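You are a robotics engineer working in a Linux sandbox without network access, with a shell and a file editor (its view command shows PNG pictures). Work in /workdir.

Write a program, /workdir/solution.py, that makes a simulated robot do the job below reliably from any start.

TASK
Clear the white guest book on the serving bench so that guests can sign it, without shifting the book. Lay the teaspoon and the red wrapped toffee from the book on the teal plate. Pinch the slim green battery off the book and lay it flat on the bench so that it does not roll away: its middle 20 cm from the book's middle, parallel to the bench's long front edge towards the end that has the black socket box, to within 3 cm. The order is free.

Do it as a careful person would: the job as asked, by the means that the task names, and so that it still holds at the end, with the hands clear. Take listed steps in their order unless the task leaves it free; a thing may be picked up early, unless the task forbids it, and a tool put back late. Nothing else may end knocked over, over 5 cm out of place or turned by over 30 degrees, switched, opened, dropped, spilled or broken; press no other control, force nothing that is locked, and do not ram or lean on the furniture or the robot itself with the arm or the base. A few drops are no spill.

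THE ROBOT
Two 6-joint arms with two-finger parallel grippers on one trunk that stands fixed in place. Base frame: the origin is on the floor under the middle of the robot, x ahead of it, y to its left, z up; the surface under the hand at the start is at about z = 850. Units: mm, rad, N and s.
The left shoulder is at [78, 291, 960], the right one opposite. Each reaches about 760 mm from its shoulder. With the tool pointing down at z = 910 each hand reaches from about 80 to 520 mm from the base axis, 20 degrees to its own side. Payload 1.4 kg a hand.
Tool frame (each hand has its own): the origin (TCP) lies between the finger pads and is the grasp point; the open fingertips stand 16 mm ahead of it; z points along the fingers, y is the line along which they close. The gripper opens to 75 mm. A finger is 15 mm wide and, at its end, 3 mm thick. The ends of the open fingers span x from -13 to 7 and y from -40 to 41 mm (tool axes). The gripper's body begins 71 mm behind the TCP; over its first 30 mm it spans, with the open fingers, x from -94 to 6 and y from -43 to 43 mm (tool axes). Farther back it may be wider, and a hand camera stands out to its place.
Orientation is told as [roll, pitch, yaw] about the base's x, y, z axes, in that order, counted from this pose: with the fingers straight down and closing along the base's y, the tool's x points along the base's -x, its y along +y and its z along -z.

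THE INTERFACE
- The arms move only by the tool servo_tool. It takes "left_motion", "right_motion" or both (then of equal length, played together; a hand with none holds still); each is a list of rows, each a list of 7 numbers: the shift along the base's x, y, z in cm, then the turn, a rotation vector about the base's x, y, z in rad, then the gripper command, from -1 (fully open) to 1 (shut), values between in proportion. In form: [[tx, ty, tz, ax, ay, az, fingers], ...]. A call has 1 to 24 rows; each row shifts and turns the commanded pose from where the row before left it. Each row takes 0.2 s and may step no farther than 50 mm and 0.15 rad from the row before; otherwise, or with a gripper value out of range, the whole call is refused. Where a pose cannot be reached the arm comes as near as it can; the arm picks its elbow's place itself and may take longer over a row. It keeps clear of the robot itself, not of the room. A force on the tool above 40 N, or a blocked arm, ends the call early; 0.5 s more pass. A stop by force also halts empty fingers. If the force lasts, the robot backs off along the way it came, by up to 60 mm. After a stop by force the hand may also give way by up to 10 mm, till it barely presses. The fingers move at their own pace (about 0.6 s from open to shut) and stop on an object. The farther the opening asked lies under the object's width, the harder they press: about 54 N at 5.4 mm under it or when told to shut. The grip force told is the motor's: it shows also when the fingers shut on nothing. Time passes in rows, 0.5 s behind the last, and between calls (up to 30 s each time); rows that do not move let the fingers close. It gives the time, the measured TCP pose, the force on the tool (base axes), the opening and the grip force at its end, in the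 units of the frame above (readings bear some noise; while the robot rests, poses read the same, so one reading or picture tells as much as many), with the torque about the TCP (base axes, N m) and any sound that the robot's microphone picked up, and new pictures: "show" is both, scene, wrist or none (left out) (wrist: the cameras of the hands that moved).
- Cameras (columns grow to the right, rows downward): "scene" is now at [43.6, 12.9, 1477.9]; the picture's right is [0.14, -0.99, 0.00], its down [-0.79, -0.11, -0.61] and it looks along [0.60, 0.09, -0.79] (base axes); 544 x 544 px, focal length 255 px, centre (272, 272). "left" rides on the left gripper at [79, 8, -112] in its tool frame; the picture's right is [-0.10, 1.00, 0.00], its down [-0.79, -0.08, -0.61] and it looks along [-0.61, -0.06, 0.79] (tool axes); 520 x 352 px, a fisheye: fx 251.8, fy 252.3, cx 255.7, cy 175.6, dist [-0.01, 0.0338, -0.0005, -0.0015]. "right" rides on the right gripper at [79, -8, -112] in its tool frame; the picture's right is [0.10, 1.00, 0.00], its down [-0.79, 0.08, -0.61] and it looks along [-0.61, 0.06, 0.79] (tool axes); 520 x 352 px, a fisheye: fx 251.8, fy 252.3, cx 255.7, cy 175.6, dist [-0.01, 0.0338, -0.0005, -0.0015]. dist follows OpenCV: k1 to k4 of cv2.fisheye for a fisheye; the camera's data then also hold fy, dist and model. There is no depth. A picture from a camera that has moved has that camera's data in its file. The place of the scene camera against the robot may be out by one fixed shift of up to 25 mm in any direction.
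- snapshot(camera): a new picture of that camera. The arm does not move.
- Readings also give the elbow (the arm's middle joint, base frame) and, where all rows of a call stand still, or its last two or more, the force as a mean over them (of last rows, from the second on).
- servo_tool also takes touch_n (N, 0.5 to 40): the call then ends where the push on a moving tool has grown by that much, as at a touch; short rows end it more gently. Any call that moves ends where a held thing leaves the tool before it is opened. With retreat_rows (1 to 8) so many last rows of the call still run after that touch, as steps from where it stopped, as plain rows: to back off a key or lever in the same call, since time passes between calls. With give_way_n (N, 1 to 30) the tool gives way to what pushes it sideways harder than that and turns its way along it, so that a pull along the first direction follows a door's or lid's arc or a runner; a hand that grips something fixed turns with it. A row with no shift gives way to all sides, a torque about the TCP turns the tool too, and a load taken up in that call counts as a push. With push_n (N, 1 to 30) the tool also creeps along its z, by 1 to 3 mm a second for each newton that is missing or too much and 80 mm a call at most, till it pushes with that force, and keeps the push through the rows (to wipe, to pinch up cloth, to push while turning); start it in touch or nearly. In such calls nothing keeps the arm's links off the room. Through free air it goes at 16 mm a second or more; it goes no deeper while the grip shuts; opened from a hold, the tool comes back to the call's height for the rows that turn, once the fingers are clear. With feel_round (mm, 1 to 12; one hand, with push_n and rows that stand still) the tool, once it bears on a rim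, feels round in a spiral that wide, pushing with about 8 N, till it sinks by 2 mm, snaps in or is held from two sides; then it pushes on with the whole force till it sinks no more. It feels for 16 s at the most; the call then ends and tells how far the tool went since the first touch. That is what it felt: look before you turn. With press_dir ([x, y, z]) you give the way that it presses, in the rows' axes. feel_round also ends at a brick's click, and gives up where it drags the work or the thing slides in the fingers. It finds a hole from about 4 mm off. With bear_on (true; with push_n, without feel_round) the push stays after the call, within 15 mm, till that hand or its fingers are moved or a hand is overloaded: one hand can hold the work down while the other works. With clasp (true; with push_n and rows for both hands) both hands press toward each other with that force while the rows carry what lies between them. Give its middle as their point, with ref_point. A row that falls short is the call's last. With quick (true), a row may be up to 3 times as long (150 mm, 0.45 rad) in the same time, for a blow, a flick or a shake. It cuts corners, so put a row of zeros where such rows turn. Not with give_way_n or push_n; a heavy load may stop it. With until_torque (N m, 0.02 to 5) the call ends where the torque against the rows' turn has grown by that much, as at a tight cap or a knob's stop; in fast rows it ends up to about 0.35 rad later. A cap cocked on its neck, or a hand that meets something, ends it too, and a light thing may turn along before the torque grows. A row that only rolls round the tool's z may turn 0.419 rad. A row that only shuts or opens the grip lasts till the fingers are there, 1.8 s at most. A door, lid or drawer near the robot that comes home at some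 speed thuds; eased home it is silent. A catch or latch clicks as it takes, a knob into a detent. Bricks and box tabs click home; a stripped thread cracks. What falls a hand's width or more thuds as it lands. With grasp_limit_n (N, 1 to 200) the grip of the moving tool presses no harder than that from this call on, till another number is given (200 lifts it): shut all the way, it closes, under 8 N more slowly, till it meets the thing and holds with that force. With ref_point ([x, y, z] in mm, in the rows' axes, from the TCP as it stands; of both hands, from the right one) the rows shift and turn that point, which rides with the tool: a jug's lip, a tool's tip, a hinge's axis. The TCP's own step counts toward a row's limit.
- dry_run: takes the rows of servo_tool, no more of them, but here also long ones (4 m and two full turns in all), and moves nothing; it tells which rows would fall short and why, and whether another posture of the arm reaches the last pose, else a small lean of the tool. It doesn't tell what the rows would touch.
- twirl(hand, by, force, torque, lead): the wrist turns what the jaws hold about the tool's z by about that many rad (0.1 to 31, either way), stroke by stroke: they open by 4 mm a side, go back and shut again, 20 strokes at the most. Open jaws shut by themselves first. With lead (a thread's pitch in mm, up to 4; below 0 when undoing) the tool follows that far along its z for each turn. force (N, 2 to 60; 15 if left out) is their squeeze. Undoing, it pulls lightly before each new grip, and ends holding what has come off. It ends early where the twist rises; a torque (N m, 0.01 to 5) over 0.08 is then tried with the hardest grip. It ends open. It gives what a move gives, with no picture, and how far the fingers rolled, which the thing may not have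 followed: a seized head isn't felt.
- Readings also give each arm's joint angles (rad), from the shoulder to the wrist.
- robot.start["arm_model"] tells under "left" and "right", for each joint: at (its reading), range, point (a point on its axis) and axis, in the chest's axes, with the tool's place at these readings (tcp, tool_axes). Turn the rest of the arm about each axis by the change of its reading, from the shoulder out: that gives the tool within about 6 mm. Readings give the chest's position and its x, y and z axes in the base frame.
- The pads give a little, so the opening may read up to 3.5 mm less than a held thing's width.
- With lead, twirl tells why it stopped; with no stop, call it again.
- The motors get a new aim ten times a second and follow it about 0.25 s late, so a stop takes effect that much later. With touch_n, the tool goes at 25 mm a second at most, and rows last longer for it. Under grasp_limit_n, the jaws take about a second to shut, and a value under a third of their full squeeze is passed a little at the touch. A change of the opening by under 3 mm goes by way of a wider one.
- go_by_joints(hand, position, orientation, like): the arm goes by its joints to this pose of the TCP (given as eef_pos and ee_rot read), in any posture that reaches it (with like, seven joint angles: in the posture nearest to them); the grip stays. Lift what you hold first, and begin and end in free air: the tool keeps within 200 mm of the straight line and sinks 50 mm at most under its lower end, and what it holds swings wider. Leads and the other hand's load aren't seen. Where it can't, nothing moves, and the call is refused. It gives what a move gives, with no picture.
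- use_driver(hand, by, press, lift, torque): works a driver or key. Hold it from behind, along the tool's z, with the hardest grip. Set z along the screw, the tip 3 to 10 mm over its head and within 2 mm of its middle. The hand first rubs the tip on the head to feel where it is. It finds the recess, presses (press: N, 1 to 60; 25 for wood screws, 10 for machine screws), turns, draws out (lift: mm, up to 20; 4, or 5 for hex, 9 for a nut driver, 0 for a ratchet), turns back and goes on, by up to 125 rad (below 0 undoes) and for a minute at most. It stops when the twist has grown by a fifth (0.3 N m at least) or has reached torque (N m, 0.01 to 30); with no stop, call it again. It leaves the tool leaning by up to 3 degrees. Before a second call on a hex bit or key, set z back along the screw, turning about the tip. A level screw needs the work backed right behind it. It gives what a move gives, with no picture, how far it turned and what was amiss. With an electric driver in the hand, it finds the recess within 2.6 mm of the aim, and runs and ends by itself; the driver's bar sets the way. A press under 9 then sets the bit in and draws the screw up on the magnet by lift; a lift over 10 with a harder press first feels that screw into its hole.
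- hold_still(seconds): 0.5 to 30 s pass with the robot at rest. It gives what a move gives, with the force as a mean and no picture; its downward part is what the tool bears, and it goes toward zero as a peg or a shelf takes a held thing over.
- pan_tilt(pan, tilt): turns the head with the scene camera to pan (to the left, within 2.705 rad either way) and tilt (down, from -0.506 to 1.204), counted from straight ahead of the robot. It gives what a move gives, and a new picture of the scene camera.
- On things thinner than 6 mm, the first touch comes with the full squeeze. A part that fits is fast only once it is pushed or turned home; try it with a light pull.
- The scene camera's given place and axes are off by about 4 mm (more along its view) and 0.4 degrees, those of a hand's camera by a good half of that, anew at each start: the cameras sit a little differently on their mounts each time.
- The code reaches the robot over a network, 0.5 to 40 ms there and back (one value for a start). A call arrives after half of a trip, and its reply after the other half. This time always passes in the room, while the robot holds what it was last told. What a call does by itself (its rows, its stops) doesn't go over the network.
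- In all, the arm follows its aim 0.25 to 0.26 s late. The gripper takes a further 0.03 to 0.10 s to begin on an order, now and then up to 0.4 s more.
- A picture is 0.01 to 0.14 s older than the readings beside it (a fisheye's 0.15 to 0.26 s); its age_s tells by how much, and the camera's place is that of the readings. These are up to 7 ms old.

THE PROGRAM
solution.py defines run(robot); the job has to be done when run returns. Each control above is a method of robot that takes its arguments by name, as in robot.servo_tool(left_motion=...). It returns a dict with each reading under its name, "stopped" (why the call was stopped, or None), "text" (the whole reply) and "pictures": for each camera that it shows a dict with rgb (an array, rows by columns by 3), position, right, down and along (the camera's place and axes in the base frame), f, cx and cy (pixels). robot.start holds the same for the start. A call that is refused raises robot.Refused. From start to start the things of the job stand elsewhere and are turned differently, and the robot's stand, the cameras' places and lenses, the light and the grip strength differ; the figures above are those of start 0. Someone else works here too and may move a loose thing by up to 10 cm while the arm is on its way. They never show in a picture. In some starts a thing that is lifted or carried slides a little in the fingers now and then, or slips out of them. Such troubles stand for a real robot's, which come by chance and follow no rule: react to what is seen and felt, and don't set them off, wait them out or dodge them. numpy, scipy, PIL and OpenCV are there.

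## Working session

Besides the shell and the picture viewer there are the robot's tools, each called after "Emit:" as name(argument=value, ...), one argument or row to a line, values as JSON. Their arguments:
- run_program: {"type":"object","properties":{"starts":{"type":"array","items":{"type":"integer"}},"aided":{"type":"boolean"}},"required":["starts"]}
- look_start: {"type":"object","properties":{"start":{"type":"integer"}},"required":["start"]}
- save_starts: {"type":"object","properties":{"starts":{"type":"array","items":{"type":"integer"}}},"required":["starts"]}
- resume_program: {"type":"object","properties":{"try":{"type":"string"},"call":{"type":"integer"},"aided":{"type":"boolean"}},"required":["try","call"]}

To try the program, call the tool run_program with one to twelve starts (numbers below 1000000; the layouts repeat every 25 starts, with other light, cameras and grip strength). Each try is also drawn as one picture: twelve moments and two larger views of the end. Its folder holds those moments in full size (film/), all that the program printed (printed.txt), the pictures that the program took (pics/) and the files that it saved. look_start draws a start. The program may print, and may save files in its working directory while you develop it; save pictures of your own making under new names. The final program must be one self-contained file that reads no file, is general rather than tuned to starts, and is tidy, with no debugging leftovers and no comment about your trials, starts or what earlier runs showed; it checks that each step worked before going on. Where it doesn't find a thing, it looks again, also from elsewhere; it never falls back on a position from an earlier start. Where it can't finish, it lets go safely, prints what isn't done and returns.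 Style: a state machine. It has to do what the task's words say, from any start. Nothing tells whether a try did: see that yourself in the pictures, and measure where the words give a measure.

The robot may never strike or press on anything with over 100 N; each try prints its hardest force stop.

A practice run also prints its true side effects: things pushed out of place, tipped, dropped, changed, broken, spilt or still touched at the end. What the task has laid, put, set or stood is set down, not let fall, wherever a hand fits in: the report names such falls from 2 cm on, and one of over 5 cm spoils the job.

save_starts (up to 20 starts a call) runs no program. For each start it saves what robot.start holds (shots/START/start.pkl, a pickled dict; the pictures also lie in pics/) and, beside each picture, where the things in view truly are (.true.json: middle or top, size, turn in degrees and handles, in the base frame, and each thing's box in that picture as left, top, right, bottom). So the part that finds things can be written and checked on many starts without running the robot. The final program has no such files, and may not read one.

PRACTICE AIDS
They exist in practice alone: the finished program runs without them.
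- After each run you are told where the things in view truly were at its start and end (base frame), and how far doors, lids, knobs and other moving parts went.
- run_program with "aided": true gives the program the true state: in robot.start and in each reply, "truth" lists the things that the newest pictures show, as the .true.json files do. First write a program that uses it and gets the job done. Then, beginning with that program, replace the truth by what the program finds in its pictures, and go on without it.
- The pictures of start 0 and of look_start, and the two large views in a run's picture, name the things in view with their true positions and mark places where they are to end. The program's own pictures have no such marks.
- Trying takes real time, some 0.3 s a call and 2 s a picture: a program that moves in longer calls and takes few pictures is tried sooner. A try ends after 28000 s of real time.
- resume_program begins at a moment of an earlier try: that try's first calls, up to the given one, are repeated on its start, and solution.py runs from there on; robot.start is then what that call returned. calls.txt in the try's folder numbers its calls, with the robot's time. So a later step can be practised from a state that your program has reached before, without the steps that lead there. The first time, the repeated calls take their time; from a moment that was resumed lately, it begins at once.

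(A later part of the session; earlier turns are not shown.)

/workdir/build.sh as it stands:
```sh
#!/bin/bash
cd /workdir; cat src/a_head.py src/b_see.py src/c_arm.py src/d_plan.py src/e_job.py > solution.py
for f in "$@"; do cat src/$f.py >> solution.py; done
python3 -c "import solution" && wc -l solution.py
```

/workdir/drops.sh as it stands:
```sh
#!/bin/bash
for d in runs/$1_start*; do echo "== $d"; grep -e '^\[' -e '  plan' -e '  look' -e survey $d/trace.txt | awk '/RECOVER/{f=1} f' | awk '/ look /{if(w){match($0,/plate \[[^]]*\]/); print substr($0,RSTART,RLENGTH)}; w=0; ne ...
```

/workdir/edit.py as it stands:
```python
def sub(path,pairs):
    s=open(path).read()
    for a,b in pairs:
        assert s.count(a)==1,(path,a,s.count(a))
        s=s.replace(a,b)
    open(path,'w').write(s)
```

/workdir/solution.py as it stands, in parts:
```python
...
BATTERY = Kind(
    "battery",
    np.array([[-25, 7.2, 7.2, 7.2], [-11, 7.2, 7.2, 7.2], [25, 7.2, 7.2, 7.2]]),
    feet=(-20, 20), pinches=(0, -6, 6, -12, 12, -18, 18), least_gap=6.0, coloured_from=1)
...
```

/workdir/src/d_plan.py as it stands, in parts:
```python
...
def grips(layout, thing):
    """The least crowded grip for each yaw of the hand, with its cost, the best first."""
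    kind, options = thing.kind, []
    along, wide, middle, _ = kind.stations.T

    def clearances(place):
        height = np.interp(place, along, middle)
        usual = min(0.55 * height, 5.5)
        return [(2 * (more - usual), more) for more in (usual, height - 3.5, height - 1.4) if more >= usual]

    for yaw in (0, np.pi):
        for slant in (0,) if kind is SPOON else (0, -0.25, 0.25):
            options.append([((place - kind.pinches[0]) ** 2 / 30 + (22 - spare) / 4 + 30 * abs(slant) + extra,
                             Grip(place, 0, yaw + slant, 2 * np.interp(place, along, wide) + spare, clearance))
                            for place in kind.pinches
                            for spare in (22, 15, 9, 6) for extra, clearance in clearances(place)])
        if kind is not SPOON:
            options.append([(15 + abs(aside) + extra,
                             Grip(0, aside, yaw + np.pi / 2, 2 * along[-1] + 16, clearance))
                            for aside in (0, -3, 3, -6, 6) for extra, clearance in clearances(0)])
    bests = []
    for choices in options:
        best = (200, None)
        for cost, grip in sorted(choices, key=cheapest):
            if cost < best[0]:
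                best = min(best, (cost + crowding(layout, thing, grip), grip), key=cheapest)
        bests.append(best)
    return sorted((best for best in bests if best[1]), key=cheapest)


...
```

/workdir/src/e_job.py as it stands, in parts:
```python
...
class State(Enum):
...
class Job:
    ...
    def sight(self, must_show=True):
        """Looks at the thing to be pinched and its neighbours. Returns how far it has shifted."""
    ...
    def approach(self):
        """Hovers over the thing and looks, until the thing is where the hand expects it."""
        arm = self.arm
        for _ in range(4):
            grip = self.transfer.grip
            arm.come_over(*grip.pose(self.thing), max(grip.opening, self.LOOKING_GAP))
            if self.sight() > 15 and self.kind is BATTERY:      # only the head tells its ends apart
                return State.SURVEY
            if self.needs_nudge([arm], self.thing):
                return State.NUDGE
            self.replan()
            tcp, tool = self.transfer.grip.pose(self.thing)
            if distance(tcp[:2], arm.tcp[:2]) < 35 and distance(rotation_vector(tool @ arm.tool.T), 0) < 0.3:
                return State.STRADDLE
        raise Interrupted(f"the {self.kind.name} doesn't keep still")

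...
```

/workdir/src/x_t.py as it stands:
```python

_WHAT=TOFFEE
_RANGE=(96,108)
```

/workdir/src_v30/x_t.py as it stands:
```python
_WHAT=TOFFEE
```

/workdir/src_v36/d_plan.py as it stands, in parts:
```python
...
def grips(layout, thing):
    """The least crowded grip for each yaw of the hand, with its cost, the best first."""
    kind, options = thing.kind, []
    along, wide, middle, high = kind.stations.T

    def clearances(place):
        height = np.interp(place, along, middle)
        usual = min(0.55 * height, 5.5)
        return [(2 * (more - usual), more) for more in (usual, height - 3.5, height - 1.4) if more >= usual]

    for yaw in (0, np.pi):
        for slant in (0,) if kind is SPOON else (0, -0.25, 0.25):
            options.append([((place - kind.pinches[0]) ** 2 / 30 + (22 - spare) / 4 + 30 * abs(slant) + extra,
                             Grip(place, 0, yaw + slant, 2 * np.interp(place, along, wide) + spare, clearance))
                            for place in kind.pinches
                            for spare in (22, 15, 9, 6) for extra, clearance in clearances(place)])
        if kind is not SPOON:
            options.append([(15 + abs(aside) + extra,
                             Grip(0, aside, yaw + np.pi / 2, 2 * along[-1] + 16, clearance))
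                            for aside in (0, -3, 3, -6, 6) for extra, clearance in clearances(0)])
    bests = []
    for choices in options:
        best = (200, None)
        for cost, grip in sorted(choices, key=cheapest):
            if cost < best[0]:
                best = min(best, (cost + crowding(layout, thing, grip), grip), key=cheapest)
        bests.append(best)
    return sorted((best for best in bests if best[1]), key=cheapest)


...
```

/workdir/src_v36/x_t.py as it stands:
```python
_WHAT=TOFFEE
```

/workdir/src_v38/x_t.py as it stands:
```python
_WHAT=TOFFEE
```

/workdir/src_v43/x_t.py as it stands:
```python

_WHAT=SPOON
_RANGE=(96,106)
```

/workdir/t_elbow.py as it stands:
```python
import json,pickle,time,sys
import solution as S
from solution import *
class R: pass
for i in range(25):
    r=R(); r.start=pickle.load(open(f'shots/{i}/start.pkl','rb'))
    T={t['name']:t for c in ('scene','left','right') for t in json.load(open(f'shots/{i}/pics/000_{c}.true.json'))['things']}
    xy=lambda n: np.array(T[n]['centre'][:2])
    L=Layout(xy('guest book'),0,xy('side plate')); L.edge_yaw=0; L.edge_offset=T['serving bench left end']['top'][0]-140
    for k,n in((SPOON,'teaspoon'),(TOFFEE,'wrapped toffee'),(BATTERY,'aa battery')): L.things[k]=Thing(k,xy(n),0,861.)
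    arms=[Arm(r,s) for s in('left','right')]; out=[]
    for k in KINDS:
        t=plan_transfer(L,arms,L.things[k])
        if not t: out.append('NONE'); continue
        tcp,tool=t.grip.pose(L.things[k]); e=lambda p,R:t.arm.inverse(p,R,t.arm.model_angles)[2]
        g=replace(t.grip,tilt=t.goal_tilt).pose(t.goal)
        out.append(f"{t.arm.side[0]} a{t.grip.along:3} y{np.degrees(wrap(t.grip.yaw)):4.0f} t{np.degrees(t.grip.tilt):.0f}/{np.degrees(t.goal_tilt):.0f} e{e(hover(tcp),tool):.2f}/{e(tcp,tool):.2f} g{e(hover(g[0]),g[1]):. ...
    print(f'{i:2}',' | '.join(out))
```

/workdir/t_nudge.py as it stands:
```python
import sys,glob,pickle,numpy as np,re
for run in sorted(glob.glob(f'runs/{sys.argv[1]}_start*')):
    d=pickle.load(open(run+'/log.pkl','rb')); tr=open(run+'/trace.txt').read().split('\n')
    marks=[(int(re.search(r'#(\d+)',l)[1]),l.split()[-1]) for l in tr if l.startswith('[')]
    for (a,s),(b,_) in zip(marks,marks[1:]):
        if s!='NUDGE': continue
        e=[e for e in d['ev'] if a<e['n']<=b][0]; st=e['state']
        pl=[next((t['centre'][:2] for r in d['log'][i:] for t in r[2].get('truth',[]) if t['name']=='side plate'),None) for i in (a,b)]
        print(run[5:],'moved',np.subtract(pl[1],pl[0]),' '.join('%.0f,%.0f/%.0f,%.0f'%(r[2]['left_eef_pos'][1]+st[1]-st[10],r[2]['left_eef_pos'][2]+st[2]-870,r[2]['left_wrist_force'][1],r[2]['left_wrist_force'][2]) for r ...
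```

```bash
cd /workdir && ./drops.sh 047; python3 t_nudge.py 047 | cut -c1-40
```

```text
== runs/047_start16
 RECOVER SURVEY CHOOSE left along 0 open 37.0 clear 3.3 NUDGE plate [-27.3, 222.5] SURVEY CHOOSE left along 4 open 30.0 clear 3.3 APPROACH plate [-41.3, 240.2] left along 4 open 30.0 clear 3.3 STRADDLE PINCH CARRY SET_DOWN RELEASE LEVEL SURVEY CHOOSE FINISH 

== runs/047_start19
 RECOVER SURVEY CHOOSE left along 0 open 30.0 clear 3.3 APPROACH plate [1.9, 289.0] left along -4 open 21.0 clear 3.3 STRADDLE PINCH CARRY SET_DOWN RELEASE LEVEL SURVEY CHOOSE FINISH 

== runs/047_start2
 RECOVER SURVEY CHOOSE left along 0 open 37.0 clear 3.3 NUDGE plate [-62.0, 253.6] SURVEY CHOOSE left along -4 open 37.0 clear 3.3 APPROACH plate [-69.0, 273.7] left along -4 open 37.0 clear 3.3 STRADDLE PINCH CARRY SET_DOWN RELEASE LEVEL SURVEY CHOOSE FINISH 

== runs/047_start20
 RECOVER SURVEY CHOOSE left along 0 open 37.0 clear 3.3 NUDGE plate [-48.5, 264.8] SURVEY CHOOSE left along 0 aside 0 yaw -90.0 open 46.0 clear 3.3 APPROACH plate [-59.2, 285.9] left along 0 aside 0 yaw -90.0 open 46.0 clear 3.3 STRADDLE PINCH CARRY SET_DOWN RELEASE LEVEL SURVEY CHOOSE FINISH 

== runs/047_start5
 RECOVER SURVEY CHOOSE left along 0 open 37.0 clear 3.3 NUDGE plate [-50.1, 229.5] SURVEY CHOOSE left along -4 aside 0 yaw -180.0 open 21.0 clear 3.3 APPROACH plate [-52.4, 251.4] left along 0 aside 0 yaw -180.0 open 21.0 clear 3.3 STRADDLE PINCH CARRY SET_DOWN RELEASE LEVEL SURVEY CHOOSE FINISH 

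== runs/047_start8
 RECOVER SURVEY CHOOSE left along 0 open 37.0 clear 3.3 NUDGE plate [-14.7, 248.4] SURVEY CHOOSE left along 0 open 21.0 clear 3.3 APPROACH plate [-17.0, 265.9] left along -4 open 21.0 clear 3.3 STRADDLE PINCH CARRY SET_DOWN RELEASE LEVEL SURVEY CHOOSE FINISH 

047_start16 moved [-14.  16.] 52,6/-1,3 
047_start2 moved [-7. 18.] 60,5/-2,2 60,
047_start20 moved [-10.  20.] 56,5/-1,1 
047_start5 moved [-2. 21.] 61,4/-0,7 62,
047_start8 moved [-2. 16.] 63,4/0,5 63,5
```

```bash
cd /workdir && printf '\n_WHAT=SPOON\n_RANGE=(92,103)\n' > src/x_t.py; ./build.sh z_debug x_t x_drop3; cp -r src src_v47
```

```text
1586 solution.py
```

Emit:
run_program(
  starts=[19,44,22,11,14],
  aided=true,
)

```text
start 19: the program ran to its end; ended at 375 s after 224 calls; force stops 0; side effects: none; picture: runs/048_start19/film.png
truly, at the start (base frame, mm): teaspoon middle [512.0, 95.0, 868.0], turned 0.0 degrees; side plate middle [520.0, 240.0, 860.0], turned 0.0 degrees; wrapped toffee middle [512.0, 40.0, 867.0], turned 0.0 degrees; aa battery middle [512.0, -35.0, 868.0], turned 0.0 degrees; serving bench left end top [510.0, 0.0, 850.0], turned 0.0 degrees; tea bag middle [675.0, -440.0, 853.0]; guest book middle [512.0, 25.0, 855.0], turned 0.0 degrees; tea bag middle [665.0, -515.0, 853.0]; top serving bench drawer middle [657.0, -300.0, 660.0], slid to 0.0 (shut 0.0, open 638.0); kitchen scale tare button middle [674.0, 290.0, 869.0], slid to -0.0 (shut 0.0, open 2.0); mug middle [730.0, -590.0, 897.0], turned -110.0 degrees
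truly, at the end (base frame, mm): teaspoon middle [522.0, 266.0, 863.0], turned 6.0 degrees; side plate middle [514.0, 267.0, 860.0], turned -9.0 degrees; wrapped toffee middle [512.0, 39.0, 867.0], turned 0.0 degrees; aa battery middle [512.0, -37.0, 868.0], turned 0.0 degrees; serving bench left end top [510.0, 0.0, 850.0], turned 0.0 degrees; tea bag middle [665.0, -515.0, 853.0]; tea bag middle [675.0, -440.0, 853.0]; kitchen scale tare button middle [674.0, 290.0, 869.0], slid to -0.0 (shut 0.0, open 2.0)
truly, parts that move: top serving bench drawer slides from 0 (shut) to 638 (open) mm: 0 at the start, 0 to 0 on the way, 0 at the end; kitchen scale tare button slides from 0 (shut) to 2 (open) mm: -0 at the start, -0 to -0 on the way, -0 at the end; white lantern door turns from 0 (shut) to 120 (open) degrees: 0 at the start, 0 to 0 on the way, 0 at the end; white lantern carry ring turns from 0 (shut) to 95 (open) degrees: 0 at the start, 0 to 0 on the way, 0 at the end; left serving bench door turns from 0 (shut) to 108 (open) degrees: 0 at the start, 0 to 0 on the way, 0 at the end
DROP want 101.4 v 11.3 outside book 11.5 axis r 100.5 tangent at 11.3 z 857.0 yaw 3.0 tilt 13
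carry: test drop
   !! 169.7 ["left joints allow a turn about the tool's z of: [2.443, -1.571]", 'stopped in row 3 (left hand): the held thing left the tool; the commanded pose is now the measured one']
pinch: stopped in row 3 (left hand): the held thing left the tool; the commanded pose is now the measured one
pinch: the fingers missed the teaspoon
pinch: the fingers missed the teaspoon
Not done: battery, toffee

start 44: the program ran to its end; ended at 179 s after 111 calls; force stops 0; side effects: none; picture: runs/048_start44/film.png
truly, at the start (base frame, mm): teaspoon middle [512.0, 95.0, 868.0], turned 0.0 degrees; side plate middle [520.0, 240.0, 860.0], turned 0.0 degrees; wrapped toffee middle [512.0, 40.0, 867.0], turned 0.0 degrees; aa battery middle [512.0, -35.0, 868.0], turned 0.0 degrees; serving bench left end top [510.0, 0.0, 850.0], turned 0.0 degrees; guest book middle [512.0, 25.0, 855.0], turned 0.0 degrees
truly, at the end (base frame, mm): teaspoon middle [528.0, 261.0, 863.0], turned -1.0 degrees; side plate middle [520.0, 263.0, 860.0], turned -2.0 degrees; wrapped toffee middle [512.0, 40.0, 867.0], turned 0.0 degrees; aa battery middle [512.0, -37.0, 868.0], turned 0.0 degrees; serving bench left end top [510.0, 0.0, 850.0], turned 0.0 degrees; tea bag middle [665.0, -515.0, 853.0]; tea bag middle [675.0, -440.0, 853.0]; kitchen scale tare button middle [674.0, 290.0, 869.0], slid to -0.0 (shut 0.0, open 2.0)
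truly, parts that move: white lantern door turns from 0 (shut) to 120 (open) degrees: 0 at the start, 0 to 0 on the way, 0 at the end; white lantern carry ring turns from 0 (shut) to 95 (open) degrees: 0 at the start, 0 to 0 on the way, 0 at the end; kitchen scale tare button slides from 0 (shut) to 2 (open) mm: -0 at the start, -0 to -0 on the way, -0 at the end; left serving bench door turns from 0 (shut) to 108 (open) degrees: 0 at the start, 0 to 0 on the way, 0 at the end
DROP want 96.0 v 7.2 outside book 7.5 axis r 105.1 tangent at 5.2 z 863.0 yaw -1.0 tilt 17
carry: test drop
Not done: battery, toffee

start 22: the program ran to its end; ended at 172 s after 103 calls; force stops 0; side effects: none; picture: runs/048_start22/film.png
truly, at the start (base frame, mm): teaspoon middle [556.0, -3.0, 868.0], turned 0.0 degrees; side plate middle [524.0, 201.0, 860.0], turned 130.0 degrees; wrapped toffee middle [556.0, -58.0, 867.0], turned 0.0 degrees; aa battery middle [556.0, -133.0, 868.0], turned 0.0 degrees; serving bench left end top [560.0, -50.0, 850.0], turned 0.0 degrees; guest book middle [556.0, -73.0, 855.0], turned 0.0 degrees
truly, at the end (base frame, mm): teaspoon middle [540.0, 222.0, 864.0], turned -1.0 degrees; side plate middle [528.0, 220.0, 860.0], turned 132.0 degrees; wrapped toffee middle [556.0, -58.0, 867.0], turned 0.0 degrees; aa battery middle [556.0, -135.0, 868.0], turned 0.0 degrees; serving bench left end top [560.0, -50.0, 850.0], turned 0.0 degrees
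truly, parts that move: white lantern door turns from 0 (shut) to 120 (open) degrees: 0 at the start, 0 to 0 on the way, 0 at the end; white lantern carry ring turns from 0 (shut) to 95 (open) degrees: 0 at the start, 0 to 0 on the way, 0 at the end; kitchen scale tare button slides from 0 (shut) to 2 (open) mm: -0 at the start, -0 to -0 on the way, -0 at the end; top serving bench drawer slides from 0 (shut) to 638 (open) mm: 0 at the start, 0 to 0 on the way, 0 at the end; left serving bench door turns from 0 (shut) to 108 (open) degrees: 0 at the start, 0 to 0 on the way, 0 at the end
DROP want 98.3 v 6.0 outside book 66.5 axis r 104.7 tangent at -18.8 z 857.0 yaw -1.0 tilt 5
carry: test drop
Not done: battery, toffee

start 11: the program ran to its end; ended at 189 s after 118 calls; force stops 0; side effects: none; picture: runs/048_start11/film.png
truly, at the start (base frame, mm): teaspoon middle [536.0, 80.0, 868.0], turned 0.0 degrees; side plate middle [477.0, 250.0, 860.0], turned 11.0 degrees; wrapped toffee middle [536.0, 25.0, 867.0], turned 0.0 degrees; aa battery middle [536.0, -50.0, 868.0], turned 0.0 degrees; serving bench left end top [510.0, 0.0, 850.0], turned 0.0 degrees; guest book middle [536.0, 10.0, 855.0], turned 0.0 degrees
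truly, at the end (base frame, mm): teaspoon middle [486.0, 265.0, 864.0], turned 2.0 degrees; side plate middle [476.0, 263.0, 860.0], turned 10.0 degrees; wrapped toffee middle [536.0, 25.0, 867.0], turned 0.0 degrees; aa battery middle [536.0, -52.0, 868.0], turned 0.0 degrees; serving bench left end top [510.0, 0.0, 850.0], turned 0.0 degrees; tea bag middle [665.0, -515.0, 853.0]; tea bag middle [675.0, -440.0, 853.0]; kitchen scale tare button middle [674.0, 290.0, 869.0], slid to -0.0 (shut 0.0, open 2.0)
truly, parts that move: white lantern door turns from 0 (shut) to 120 (open) degrees: 0 at the start, 0 to 0 on the way, 0 at the end; white lantern carry ring turns from 0 (shut) to 95 (open) degrees: 0 at the start, 0 to 0 on the way, 0 at the end; kitchen scale tare button slides from 0 (shut) to 2 (open) mm: -0 at the start, -0 to -0 on the way, -0 at the end; left serving bench door turns from 0 (shut) to 108 (open) degrees: 0 at the start, 0 to 0 on the way, 0 at the end
DROP want 101.0 v 8.1 outside book 30.5 axis r 108.2 tangent at -31.2 z 857.0 yaw 2.0 tilt 0
carry: test drop
Not done: battery, toffee

start 14: the program ran to its end; ended at 184 s after 117 calls; force stops 0; side effects: none; picture: runs/048_start14/film.png
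truly, at the start (base frame, mm): teaspoon middle [525.0, 51.0, 868.0], turned 0.0 degrees; side plate middle [476.0, 251.0, 860.0], turned -151.0 degrees; wrapped toffee middle [525.0, -4.0, 867.0], turned 0.0 degrees; aa battery middle [525.0, -79.0, 868.0], turned 0.0 degrees; serving bench left end top [510.0, 0.0, 850.0], turned 0.0 degrees; guest book middle [525.0, -19.0, 855.0], turned 0.0 degrees
truly, at the end (base frame, mm): teaspoon middle [482.0, 267.0, 863.0], turned 4.0 degrees; side plate middle [472.0, 267.0, 860.0], turned -157.0 degrees; wrapped toffee middle [525.0, -4.0, 867.0], turned 0.0 degrees; aa battery middle [525.0, -77.0, 868.0], turned 0.0 degrees; serving bench left end top [510.0, 0.0, 850.0], turned 0.0 degrees; tea bag middle [665.0, -515.0, 853.0]; tea bag middle [675.0, -440.0, 853.0]; kitchen scale tare button middle [674.0, 290.0, 869.0], slid to -0.0 (shut 0.0, open 2.0)
truly, parts that move: white lantern door turns from 0 (shut) to 120 (open) degrees: 0 at the start, 0 to 0 on the way, 0 at the end; white lantern carry ring turns from 0 (shut) to 95 (open) degrees: 0 at the start, 0 to 0 on the way, 0 at the end; top serving bench drawer slides from 0 (shut) to 638 (open) mm: 0 at the start, 0 to 0 on the way, 0 at the end; kitchen scale tare button slides from 0 (shut) to 2 (open) mm: -0 at the start, -0 to -0 on the way, -0 at the end; left serving bench door turns from 0 (shut) to 108 (open) degrees: 0 at the start, 0 to 0 on the way, 0 at the end
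DROP want 93.5 v 5.8 outside book 69.5 axis r 99.4 tangent at -16.1 z 857.0 yaw 4.0 tilt 13
carry: test drop
Not done: battery, toffee
```

```bash
cd /workdir && ./drops.sh 048; python3 t_nudge.py 048 | cut -c1-30
```

```text
== runs/048_start11
 RECOVER SURVEY CHOOSE left along 10 open 25.8 clear 5.5 NUDGE plate [-60.3, 237.8] SURVEY CHOOSE left along 16 open 25.8 clear 5.5 APPROACH plate [-60.9, 252.8] left along 10 open 18.8 clear 5.5 STRADDLE PINCH CARRY SET_DOWN RELEASE LEVEL SURVEY CHOOSE FINISH 

== runs/048_start14
 RECOVER SURVEY CHOOSE left along 10 open 12.8 clear 5.5 NUDGE plate [-46.3, 267.8] SURVEY CHOOSE left along 10 open 12.8 clear 5.5 APPROACH plate [-52.9, 285.7] left along 10 open 12.8 clear 5.5 STRADDLE PINCH CARRY SET_DOWN RELEASE LEVEL SURVEY CHOOSE FINISH 

== runs/048_start19
 RECOVER SURVEY CHOOSE left along 10 open 25.8 clear 5.5 NUDGE plate [8.2, 214.8] SURVEY CHOOSE left along 10 open 25.8 clear 5.5 NUDGE plate [6.6, 224.9] SURVEY CHOOSE left along 10 open 25.8 clear 10.7 APPROACH plate [1.0, 241.2] left along 10 open 25.8 clear 10.7 STRADDLE PINCH RECOVER SURVEY CHOOSE left along 10 open 25.8 clear 10.7 APPROACH plate [0.5, 241.3] left along 10 open 25.8 clear 10.7 STRADDLE PINCH RECOVER SURVEY CHOOSE left along 10 open 25.8 clear 10.7 APPROACH plate [1.0, 242.6] left along 10 open 25.8 clear 10.7 STRADDLE PINCH RECOVER SURVEY CHOOSE left along 10 open 12.8 clear 5.5 APPROACH plate [0.9, 242.3] left along 10 open 9.8 clear 5.5 STRADDLE PINCH CARRY SET_DOWN RELEASE LEVEL SURVEY CHOOSE FINISH 

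== runs/048_start22
 RECOVER SURVEY CHOOSE left along 10 open 25.8 clear 5.5 NUDGE plate [-32.3, 271.9] SURVEY CHOOSE left along 10 open 25.8 clear 5.5 APPROACH plate [-30.7, 292.4] left along 10 open 18.8 clear 5.5 STRADDLE PINCH CARRY SET_DOWN RELEASE LEVEL SURVEY CHOOSE FINISH 

== runs/048_start44
 RECOVER SURVEY CHOOSE left along 10 open 25.8 clear 5.5 NUDGE plate [8.7, 214.2] SURVEY CHOOSE left along 10 open 25.8 clear 8.6 APPROACH plate [7.4, 237.7] left along 10 open 9.8 clear 5.5 STRADDLE PINCH CARRY SET_DOWN RELEASE LEVEL SURVEY CHOOSE FINISH 

048_start11 moved [-1. 13.] 61
048_start14 moved [-4. 16.] 60
048_start19 moved [-2. 12.] 59
048_start19 moved [-4. 15.] 62
048_start22 moved [ 4. 19.] 61
048_start44 moved [ 0. 23.] 63
```

```bash
cd /workdir && python3 - <<'E'
from edit import sub
sub('src/d_plan.py',[('''    along, wide, middle, _ = kind.stations.T

    def clearances(place):
        height = np.interp(place, along, middle)
        usual = min(0.55 * height, 5.5)
        return [(2 * (more - usual), more) for more in (usual, height - 3.5, height - 1.4) if more >= usual]
''','''    along, wide, middle, high = kind.stations.T

    def clearances(place):
        """Heights for the fingertips, with a cost each; a shallow bite may miss."""
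        height, top = np.interp(place, along, middle), np.interp(place, along, middle + high)
        usual = min(0.55 * height, 5.5)
        return [(2 * (more - usual) + 55 * (top - more < 3), more)
                for more in (usual, height - 3.5, height - 1.4) if more >= usual]
''')])
E
./build.sh && awk 'length>115{print FILENAME": "FNR": "length}' solution.py; python3 -m pyflakes solution.py 2>&1 | head; (timeout 500 python3 t_elbow.py 2>&1 | tail -30 | cut -c1-200)
```

```text
1473 solution.py
python3.13: No module named pyflakes
 0 r a  0 y   0 t33/33 e0.87/1.01 g1.48 c  5 | l a 10 y   0 t25/25 e1.21/1.32 g1.38 c  3 | l a  0 y   0 t25/25 e1.11/1.23 g1.47 c  3
 1 r a  0 y   0 t25/25 e0.93/1.07 g1.22 c  2 | l a 10 y   0 t41/41 e0.92/1.04 g1.60 c  9 | l a  0 y   0 t47/37 e0.86/0.99 g1.49 c 14
 2 r a  0 y   0 t25/25 e0.96/1.10 g1.35 c  3 | l a 10 y   0 t29/29 e0.88/1.02 g1.73 c  4 | l a  0 y   0 t33/33 e0.80/0.95 g1.84 c  7
 3 r a  0 y   0 t33/33 e0.89/1.03 g1.47 c  4 | l a 10 y   0 t25/25 e1.13/1.25 g1.68 c  3 | l a  0 y   0 t25/25 e1.01/1.14 g1.75 c  3
 4 r a  0 y   0 t25/25 e1.11/1.23 g1.34 c  2 | l a 10 y   0 t37/37 e0.78/0.93 g1.79 c  9 | l a  0 y   0 t47/37 e0.89/1.01 g1.78 c 15
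 5 r a  0 y   0 t33/33 e0.91/1.04 g1.25 c  4 | l a 10 y   0 t44/44 e0.90/1.02 g1.69 c 11 | l a  0 y   0 t50/39 e0.89/1.00 g1.55 c 17
 6 r a  0 y   0 t41/41 e0.79/0.93 g1.40 c 10 | l a 10 y   0 t33/33 e1.00/1.12 g1.54 c  4 | l a  0 y   0 t33/33 e0.86/1.00 g1.62 c  4
 7 r a  0 y   0 t25/25 e0.89/1.04 g1.32 c  3 | l a 10 y   0 t29/29 e0.92/1.06 g1.72 c  4 | l a  0 y   0 t33/33 e0.86/1.00 g1.84 c  5
 8 r a  0 y   0 t25/25 e1.41/1.51 g1.66 c  3 | l a 10 y   0 t25/25 e0.97/1.11 g1.60 c  4 | l a  0 y   0 t29/29 e0.84/0.99 g1.69 c  5
 9 r a  0 y   0 t25/25 e0.89/1.04 g1.22 c  2 | l a 10 y   0 t37/37 e0.81/0.96 g1.62 c  8 | l a  0 y   0 t44/37 e0.83/0.96 g1.62 c 12
10 r a  0 y   0 t25/25 e1.13/1.25 g1.58 c  3 | l a 10 y   0 t25/25 e1.33/1.44 g1.82 c  3 | l a  0 y   0 t25/25 e1.19/1.30 g1.86 c  4
11 r a  0 y   0 t29/29 e0.94/1.08 g1.40 c  3 | l a 10 y   0 t29/29 e1.00/1.13 g1.71 c  4 | l a  0 y   0 t33/33 e0.97/1.10 g1.83 c  5
12 r a  0 y   0 t25/25 e1.18/1.30 g1.62 c  3 | l a 10 y   0 t25/25 e1.38/1.49 g1.94 c  3 | l a  0 y   0 t25/25 e1.24/1.35 g1.98 c  4
13 r a  0 y   0 t37/37 e0.98/1.10 g1.47 c  6 | l a 10 y   0 t29/29 e0.90/1.05 g1.32 c  3 | l a  0 y   0 t33/33 e0.91/1.05 g1.51 c  5
14 r a  0 y   0 t25/25 e1.01/1.14 g1.39 c  3 | l a 10 y   0 t29/29 e0.95/1.09 g1.71 c  4 | l a  0 y   0 t33/33 e0.88/1.02 g1.84 c  5
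15 r a  0 y   0 t37/37 e0.94/1.07 g1.52 c  6 | l a 10 y   0 t25/25 e1.07/1.19 g1.39 c  3 | l a  0 y   0 t25/25 e0.95/1.08 g1.47 c  3
16 r a  0 y   0 t25/25 e1.22/1.33 g1.67 c  3 | l a 10 y   0 t25/25 e1.46/1.56 g1.83 c  3 | l a  0 y   0 t25/25 e1.32/1.43 g1.86 c  3
17 r a  0 y   0 t29/29 e0.84/0.99 g1.26 c  3 | l a 10 y   0 t37/37 e0.95/1.08 g1.51 c  6 | l a  0 y   0 t41/37 e0.89/1.02 g1.54 c  9
18 r a  0 y   0 t25/25 e1.25/1.36 g1.59 c  3 | l a 10 y   0 t25/25 e1.12/1.24 g1.61 c  3 | l a  0 y   0 t25/25 e0.89/1.04 g1.62 c  4
19 r a  0 y   0 t25/25 e0.89/1.04 g1.40 c  3 | l a 10 y   0 t25/25 e1.10/1.22 g1.35 c  3 | l a  0 y   0 t25/25 e0.93/1.07 g1.39 c  3
20 r a  0 y   0 t33/33 e0.99/1.12 g1.28 c  4 | l a 10 y   0 t44/44 e0.84/0.97 g1.74 c 12 | l a  0 y   0 t50/39 e0.81/0.93 g1.61 c 19
21 r a  0 y   0 t33/33 e0.80/0.95 g1.33 c  6 | l a 10 y   0 t33/33 e0.98/1.11 g1.42 c  4 | l a  0 y   0 t37/37 e0.97/1.09 g1.59 c  6
22 r a  0 y   0 t25/25 e0.96/1.10 g1.23 c  2 | l a 10 y   0 t41/41 e0.88/1.01 g1.72 c  9 | l a  0 y   0 t47/37 e0.81/0.94 g1.62 c 16
23 r a  0 y   0 t25/25 e1.62/1.72 g1.81 c  3 | l a 10 y   0 t25/25 e0.98/1.12 g1.92 c  5 | l a  0 y   0 t33/33 e0.95/1.08 g2.06 c  6
24 r a  0 y   0 t25/25 e1.42/1.53 g1.71 c  3 | l a 10 y   0 t25/25 e1.12/1.24 g1.57 c  4 | l a  0 y   0 t25/25 e0.87/1.02 g1.57 c  4
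```

```bash
cd /workdir && python3 - <<'E'
from edit import sub
sub('src/e_job.py',[('''            if self.sight() > 15 and self.kind is BATTERY:      # only the head tells its ends apart
                return State.SURVEY
''','''            if self.sight() > 15 and self.kind is BATTERY and self.attempts[BATTERY] < 4:
                return State.SURVEY     # it may have been turned, and only the head tells its ends apart
''')])
E
./build.sh && sed -n '/^class Job/,/def straddle/p' solution.py | sed -n '1,22p;72,200p'; sed -n '/def slide/,/def set_fingers/p;/^def plan_nudge/,/the job/p' solution.py
```

```text
1473 solution.py
class Job:
    HEAD_POSES = ((0.1, 0.95), (-0.2, 0.85), (0.35, 1.05), (0.0, 0.7))
    MOST_ATTEMPTS = 8
    MOST_TROUBLES = 14
    MOST_NUDGES = 3
    PLATE_PLAY = 18.0       # once drawn this far, the plate is left where it is
    LOOKING_GAP = 26.0
    GRIP_FORCE = 25.0
    CARRY_CLEARANCE = 20.0

    def __init__(self, robot):
        self.robot = robot
        self.arms = [Arm(robot, side) for side in ("left", "right")]
        self.layout = None
        self.attempts = dict.fromkeys(KINDS, 0)
        self.kind = self.transfer = self.nudging = None
        self.held_at = None         # the point under the held thing's middle, in the tool
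        self.laid = set()           # the kinds that were last set down, not dropped
        self.phantoms = []          # things that the head showed where a hand then found none
        self.plate_places = []      # where the plate stood against the book before each nudge
        self.troubles = 0

        """Looks at the thing to be pinched and its neighbours. Returns how far it has shifted."""
        before, view = self.thing, self.look(self.arm)
        if not self.arm.error_known:
            raise Interrupted("the book isn't where it was")
        if self.kind not in self.track(view, before.xy, KINDS) and must_show:
            self.phantoms.append(before)
            raise Interrupted(f"the {self.kind.name} isn't where it was")
        return distance(self.thing.xy, before.xy)

    def missing(self):
        return [kind for kind in KINDS if kind not in self.layout.things]

    def needs_nudge(self, arms, thing):
        """Plans a nudge if the plate is in the way of pinching a thing, and still has some play."""
        layout, places = self.layout, self.plate_places
        drawn = distance(layout.plate - layout.book, places[0]) if places else 0
        wanted = layout.hemmed_in(thing) and drawn < self.PLATE_PLAY and len(places) < self.MOST_NUDGES
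        self.nudging = plan_nudge(layout, arms, thing) if wanted else None
        return self.nudging is not None

    def survey(self):
        """With both hands out of the way, maps the bench; turns the head for what is missing."""
        for arm in self.arms:
            arm.park()
        self.layout = None
        for pan, tilt in self.HEAD_POSES:
            layout = map_bench(self.robot.pan_tilt(pan=pan, tilt=tilt)["pictures"]["scene"])
            if layout is None:
                continue
            self.layout, seen = self.layout or layout, layout.things
            layout.things = {}
            for kind in set(seen) & set(self.missing()):
                thing = replace(seen[kind], xy=seen[kind].xy + self.layout.book - layout.book)
                if not any(ghost.kind is kind and distance(ghost.xy, thing.xy) < 10 for ghost in self.phantoms):
                    self.layout.things[kind] = thing
            if not self.missing():
                return State.CHOOSE
        return State.SEARCH if self.layout else State.FINISH

    def search(self):
        """Looks from close by, with the hand cameras, for things that the head doesn't show."""
        layout = self.layout
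        for spot in (layout.book, layout.plate, layout.battery_goal()):
            arm = min(self.arms, key=lambda arm: distance(arm.shoulder, spot))
            outward = np.arctan2(*(spot - arm.shoulder)[::-1])
            arm.move(at_height(spot - 40 * heading(outward), BOOK_Z + 100), tool_axes(TILTS[2], outward))
            view = self.look(arm)
            for kind in self.missing():
                thing, score = find_thing(view, layout, kind, spot, 200)
                if score > kind.least_score + 0.1:
                    layout.things[kind] = thing
            arm.park()
            if not self.missing():
                break
        return State.CHOOSE

    def choose(self):
        """Takes the first thing that is out of place and can be got at."""
        transfers = []
        for kind in KINDS:
            if kind in self.layout.things and not self.done(kind) and self.attempts[kind] < self.MOST_ATTEMPTS:
                if self.needs_nudge(self.arms, self.layout.things[kind]):
                    return State.NUDGE
                transfer = plan_transfer(self.layout, self.arms, self.layout.things[kind])
                if transfer:
                    transfers.append(transfer)
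                    if transfer.cost < 25:
                        break
        if not transfers:
            return State.FINISH
        self.transfer = min(transfers, key=lambda transfer: transfer.cost)
        self.kind = self.transfer.goal.kind
        self.attempts[self.kind] += 1
        return State.APPROACH

    def nudge(self):
        """Draws the plate a little away from a thing that has come to lie at its rim."""
        nudge, plate = self.nudging, self.layout.plate
        arm = nudge.arm
        self.plate_places.append(plate - self.layout.book)
        arm.come_over(nudge.tcp, nudge.tool, NEARLY_SHUT)
        self.look(arm)
        if not arm.error_known or distance(self.layout.plate, plate) > 10:
            raise Interrupted("the plate isn't where it was")
        arm.move(nudge.tcp + 17 * UP, nudge.tool, 6)
        if not arm.touch_down(nudge.tcp):
            raise Interrupted("the fingers don't find the plate")
        arm.slide(nudge.step)
        return State.SURVEY

    def replan(self):
        """Plans anew for the thing as it is seen now, unless the other arm would do better."""
        transfer = plan_transfer(self.layout, [self.arm], self.thing)
        if transfer is None or transfer.cost > self.transfer.cost + 30:
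            transfer = plan_transfer(self.layout, self.arms, self.thing)
        if transfer is None or transfer.arm is not self.arm:
            raise Interrupted(f"the {self.kind.name} needs another plan")
        self.transfer = transfer

    def approach(self):
        """Hovers over the thing and looks, until the thing is where the hand expects it."""
        arm = self.arm
        for _ in range(4):
            grip = self.transfer.grip
            arm.come_over(*grip.pose(self.thing), max(grip.opening, self.LOOKING_GAP))
            if self.sight() > 15 and self.kind is BATTERY and self.attempts[BATTERY] < 4:
                return State.SURVEY     # it may have been turned, and only the head tells its ends apart
            if self.needs_nudge([arm], self.thing):
                return State.NUDGE
            self.replan()
            tcp, tool = self.transfer.grip.pose(self.thing)
            if distance(tcp[:2], arm.tcp[:2]) < 35 and distance(rotation_vector(tool @ arm.tool.T), 0) < 0.3:
                return State.STRADDLE
        raise Interrupted(f"the {self.kind.name} doesn't keep still")

    def straddle(self):
    def slide(self, step):
        """Bears lightly on what the fingertips touch, draws it along by a step, and rises."""
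        start, way, commanded = self.tcp, step / distance(step, 0), 0.0
        self.shift(-self.BEARING * UP, 2)
        while (self.tcp - start) @ way < distance(step, 0) - 3 and commanded < distance(step, 0) + 30:
            self.shift(5 * way, 2)
            commanded += 5
        self.shift(self.BEARING * UP + ((self.tcp - start) @ way - commanded) * way, 2)
        self.rise_to(self.tcp[2] + 25, 4)

    def set_fingers(self, opening, rows=2, **options):
def plan_nudge(layout, arms, thing):
    """Chooses arm and pose to draw the plate away from a thing, by the inside of its far wall. Or None."""
    line = thing.point(np.linspace(*thing.kind.stations[[0, -1], 0], 29))
    away = np.arctan2(*(layout.plate - line[distance(line, layout.plate).argmin()])[::-1])
    step = NUDGE_LENGTH * heading(away)
    moved = layout.plate + step
    if outside_book(moved, layout.book, layout.book_yaw) < PLATE_RADIUS or layout.behind_edge(moved) < 80:
        return None
    options = []
    for arm, swing, tilt in product(arms, (0, -0.6, 0.6), TILTS):
        spot = layout.plate + (PLATE_FLAT_RADIUS - 3) * heading(away + swing)
        place = Thing(thing.kind, spot, np.arctan2(*(spot - arm.shoulder)[::-1]), PLATE_FLOOR_Z)
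        press = Grip(0, 0, 0, NEARLY_SHUT, 3.0, tilt)
        cost = crowding(layout, place, press) + effort(layout, arm, place, press)
        options.append((cost + 30 * abs(swing) + 70 * (tilt - TILTS[0]) ** 2,
                        Nudge(arm, *press.pose(place), at_height(step, 0))))
    cost, nudge = min(options, key=cheapest)
    return nudge if cost < 80 else None


# ---------------------------------------------------------------- the job
```

```bash
cd /workdir && rm -rf src_v47 src_v43 && cp -r src src_v49 && cp solution.py solution_v49.py
```

```text
(no output)
```

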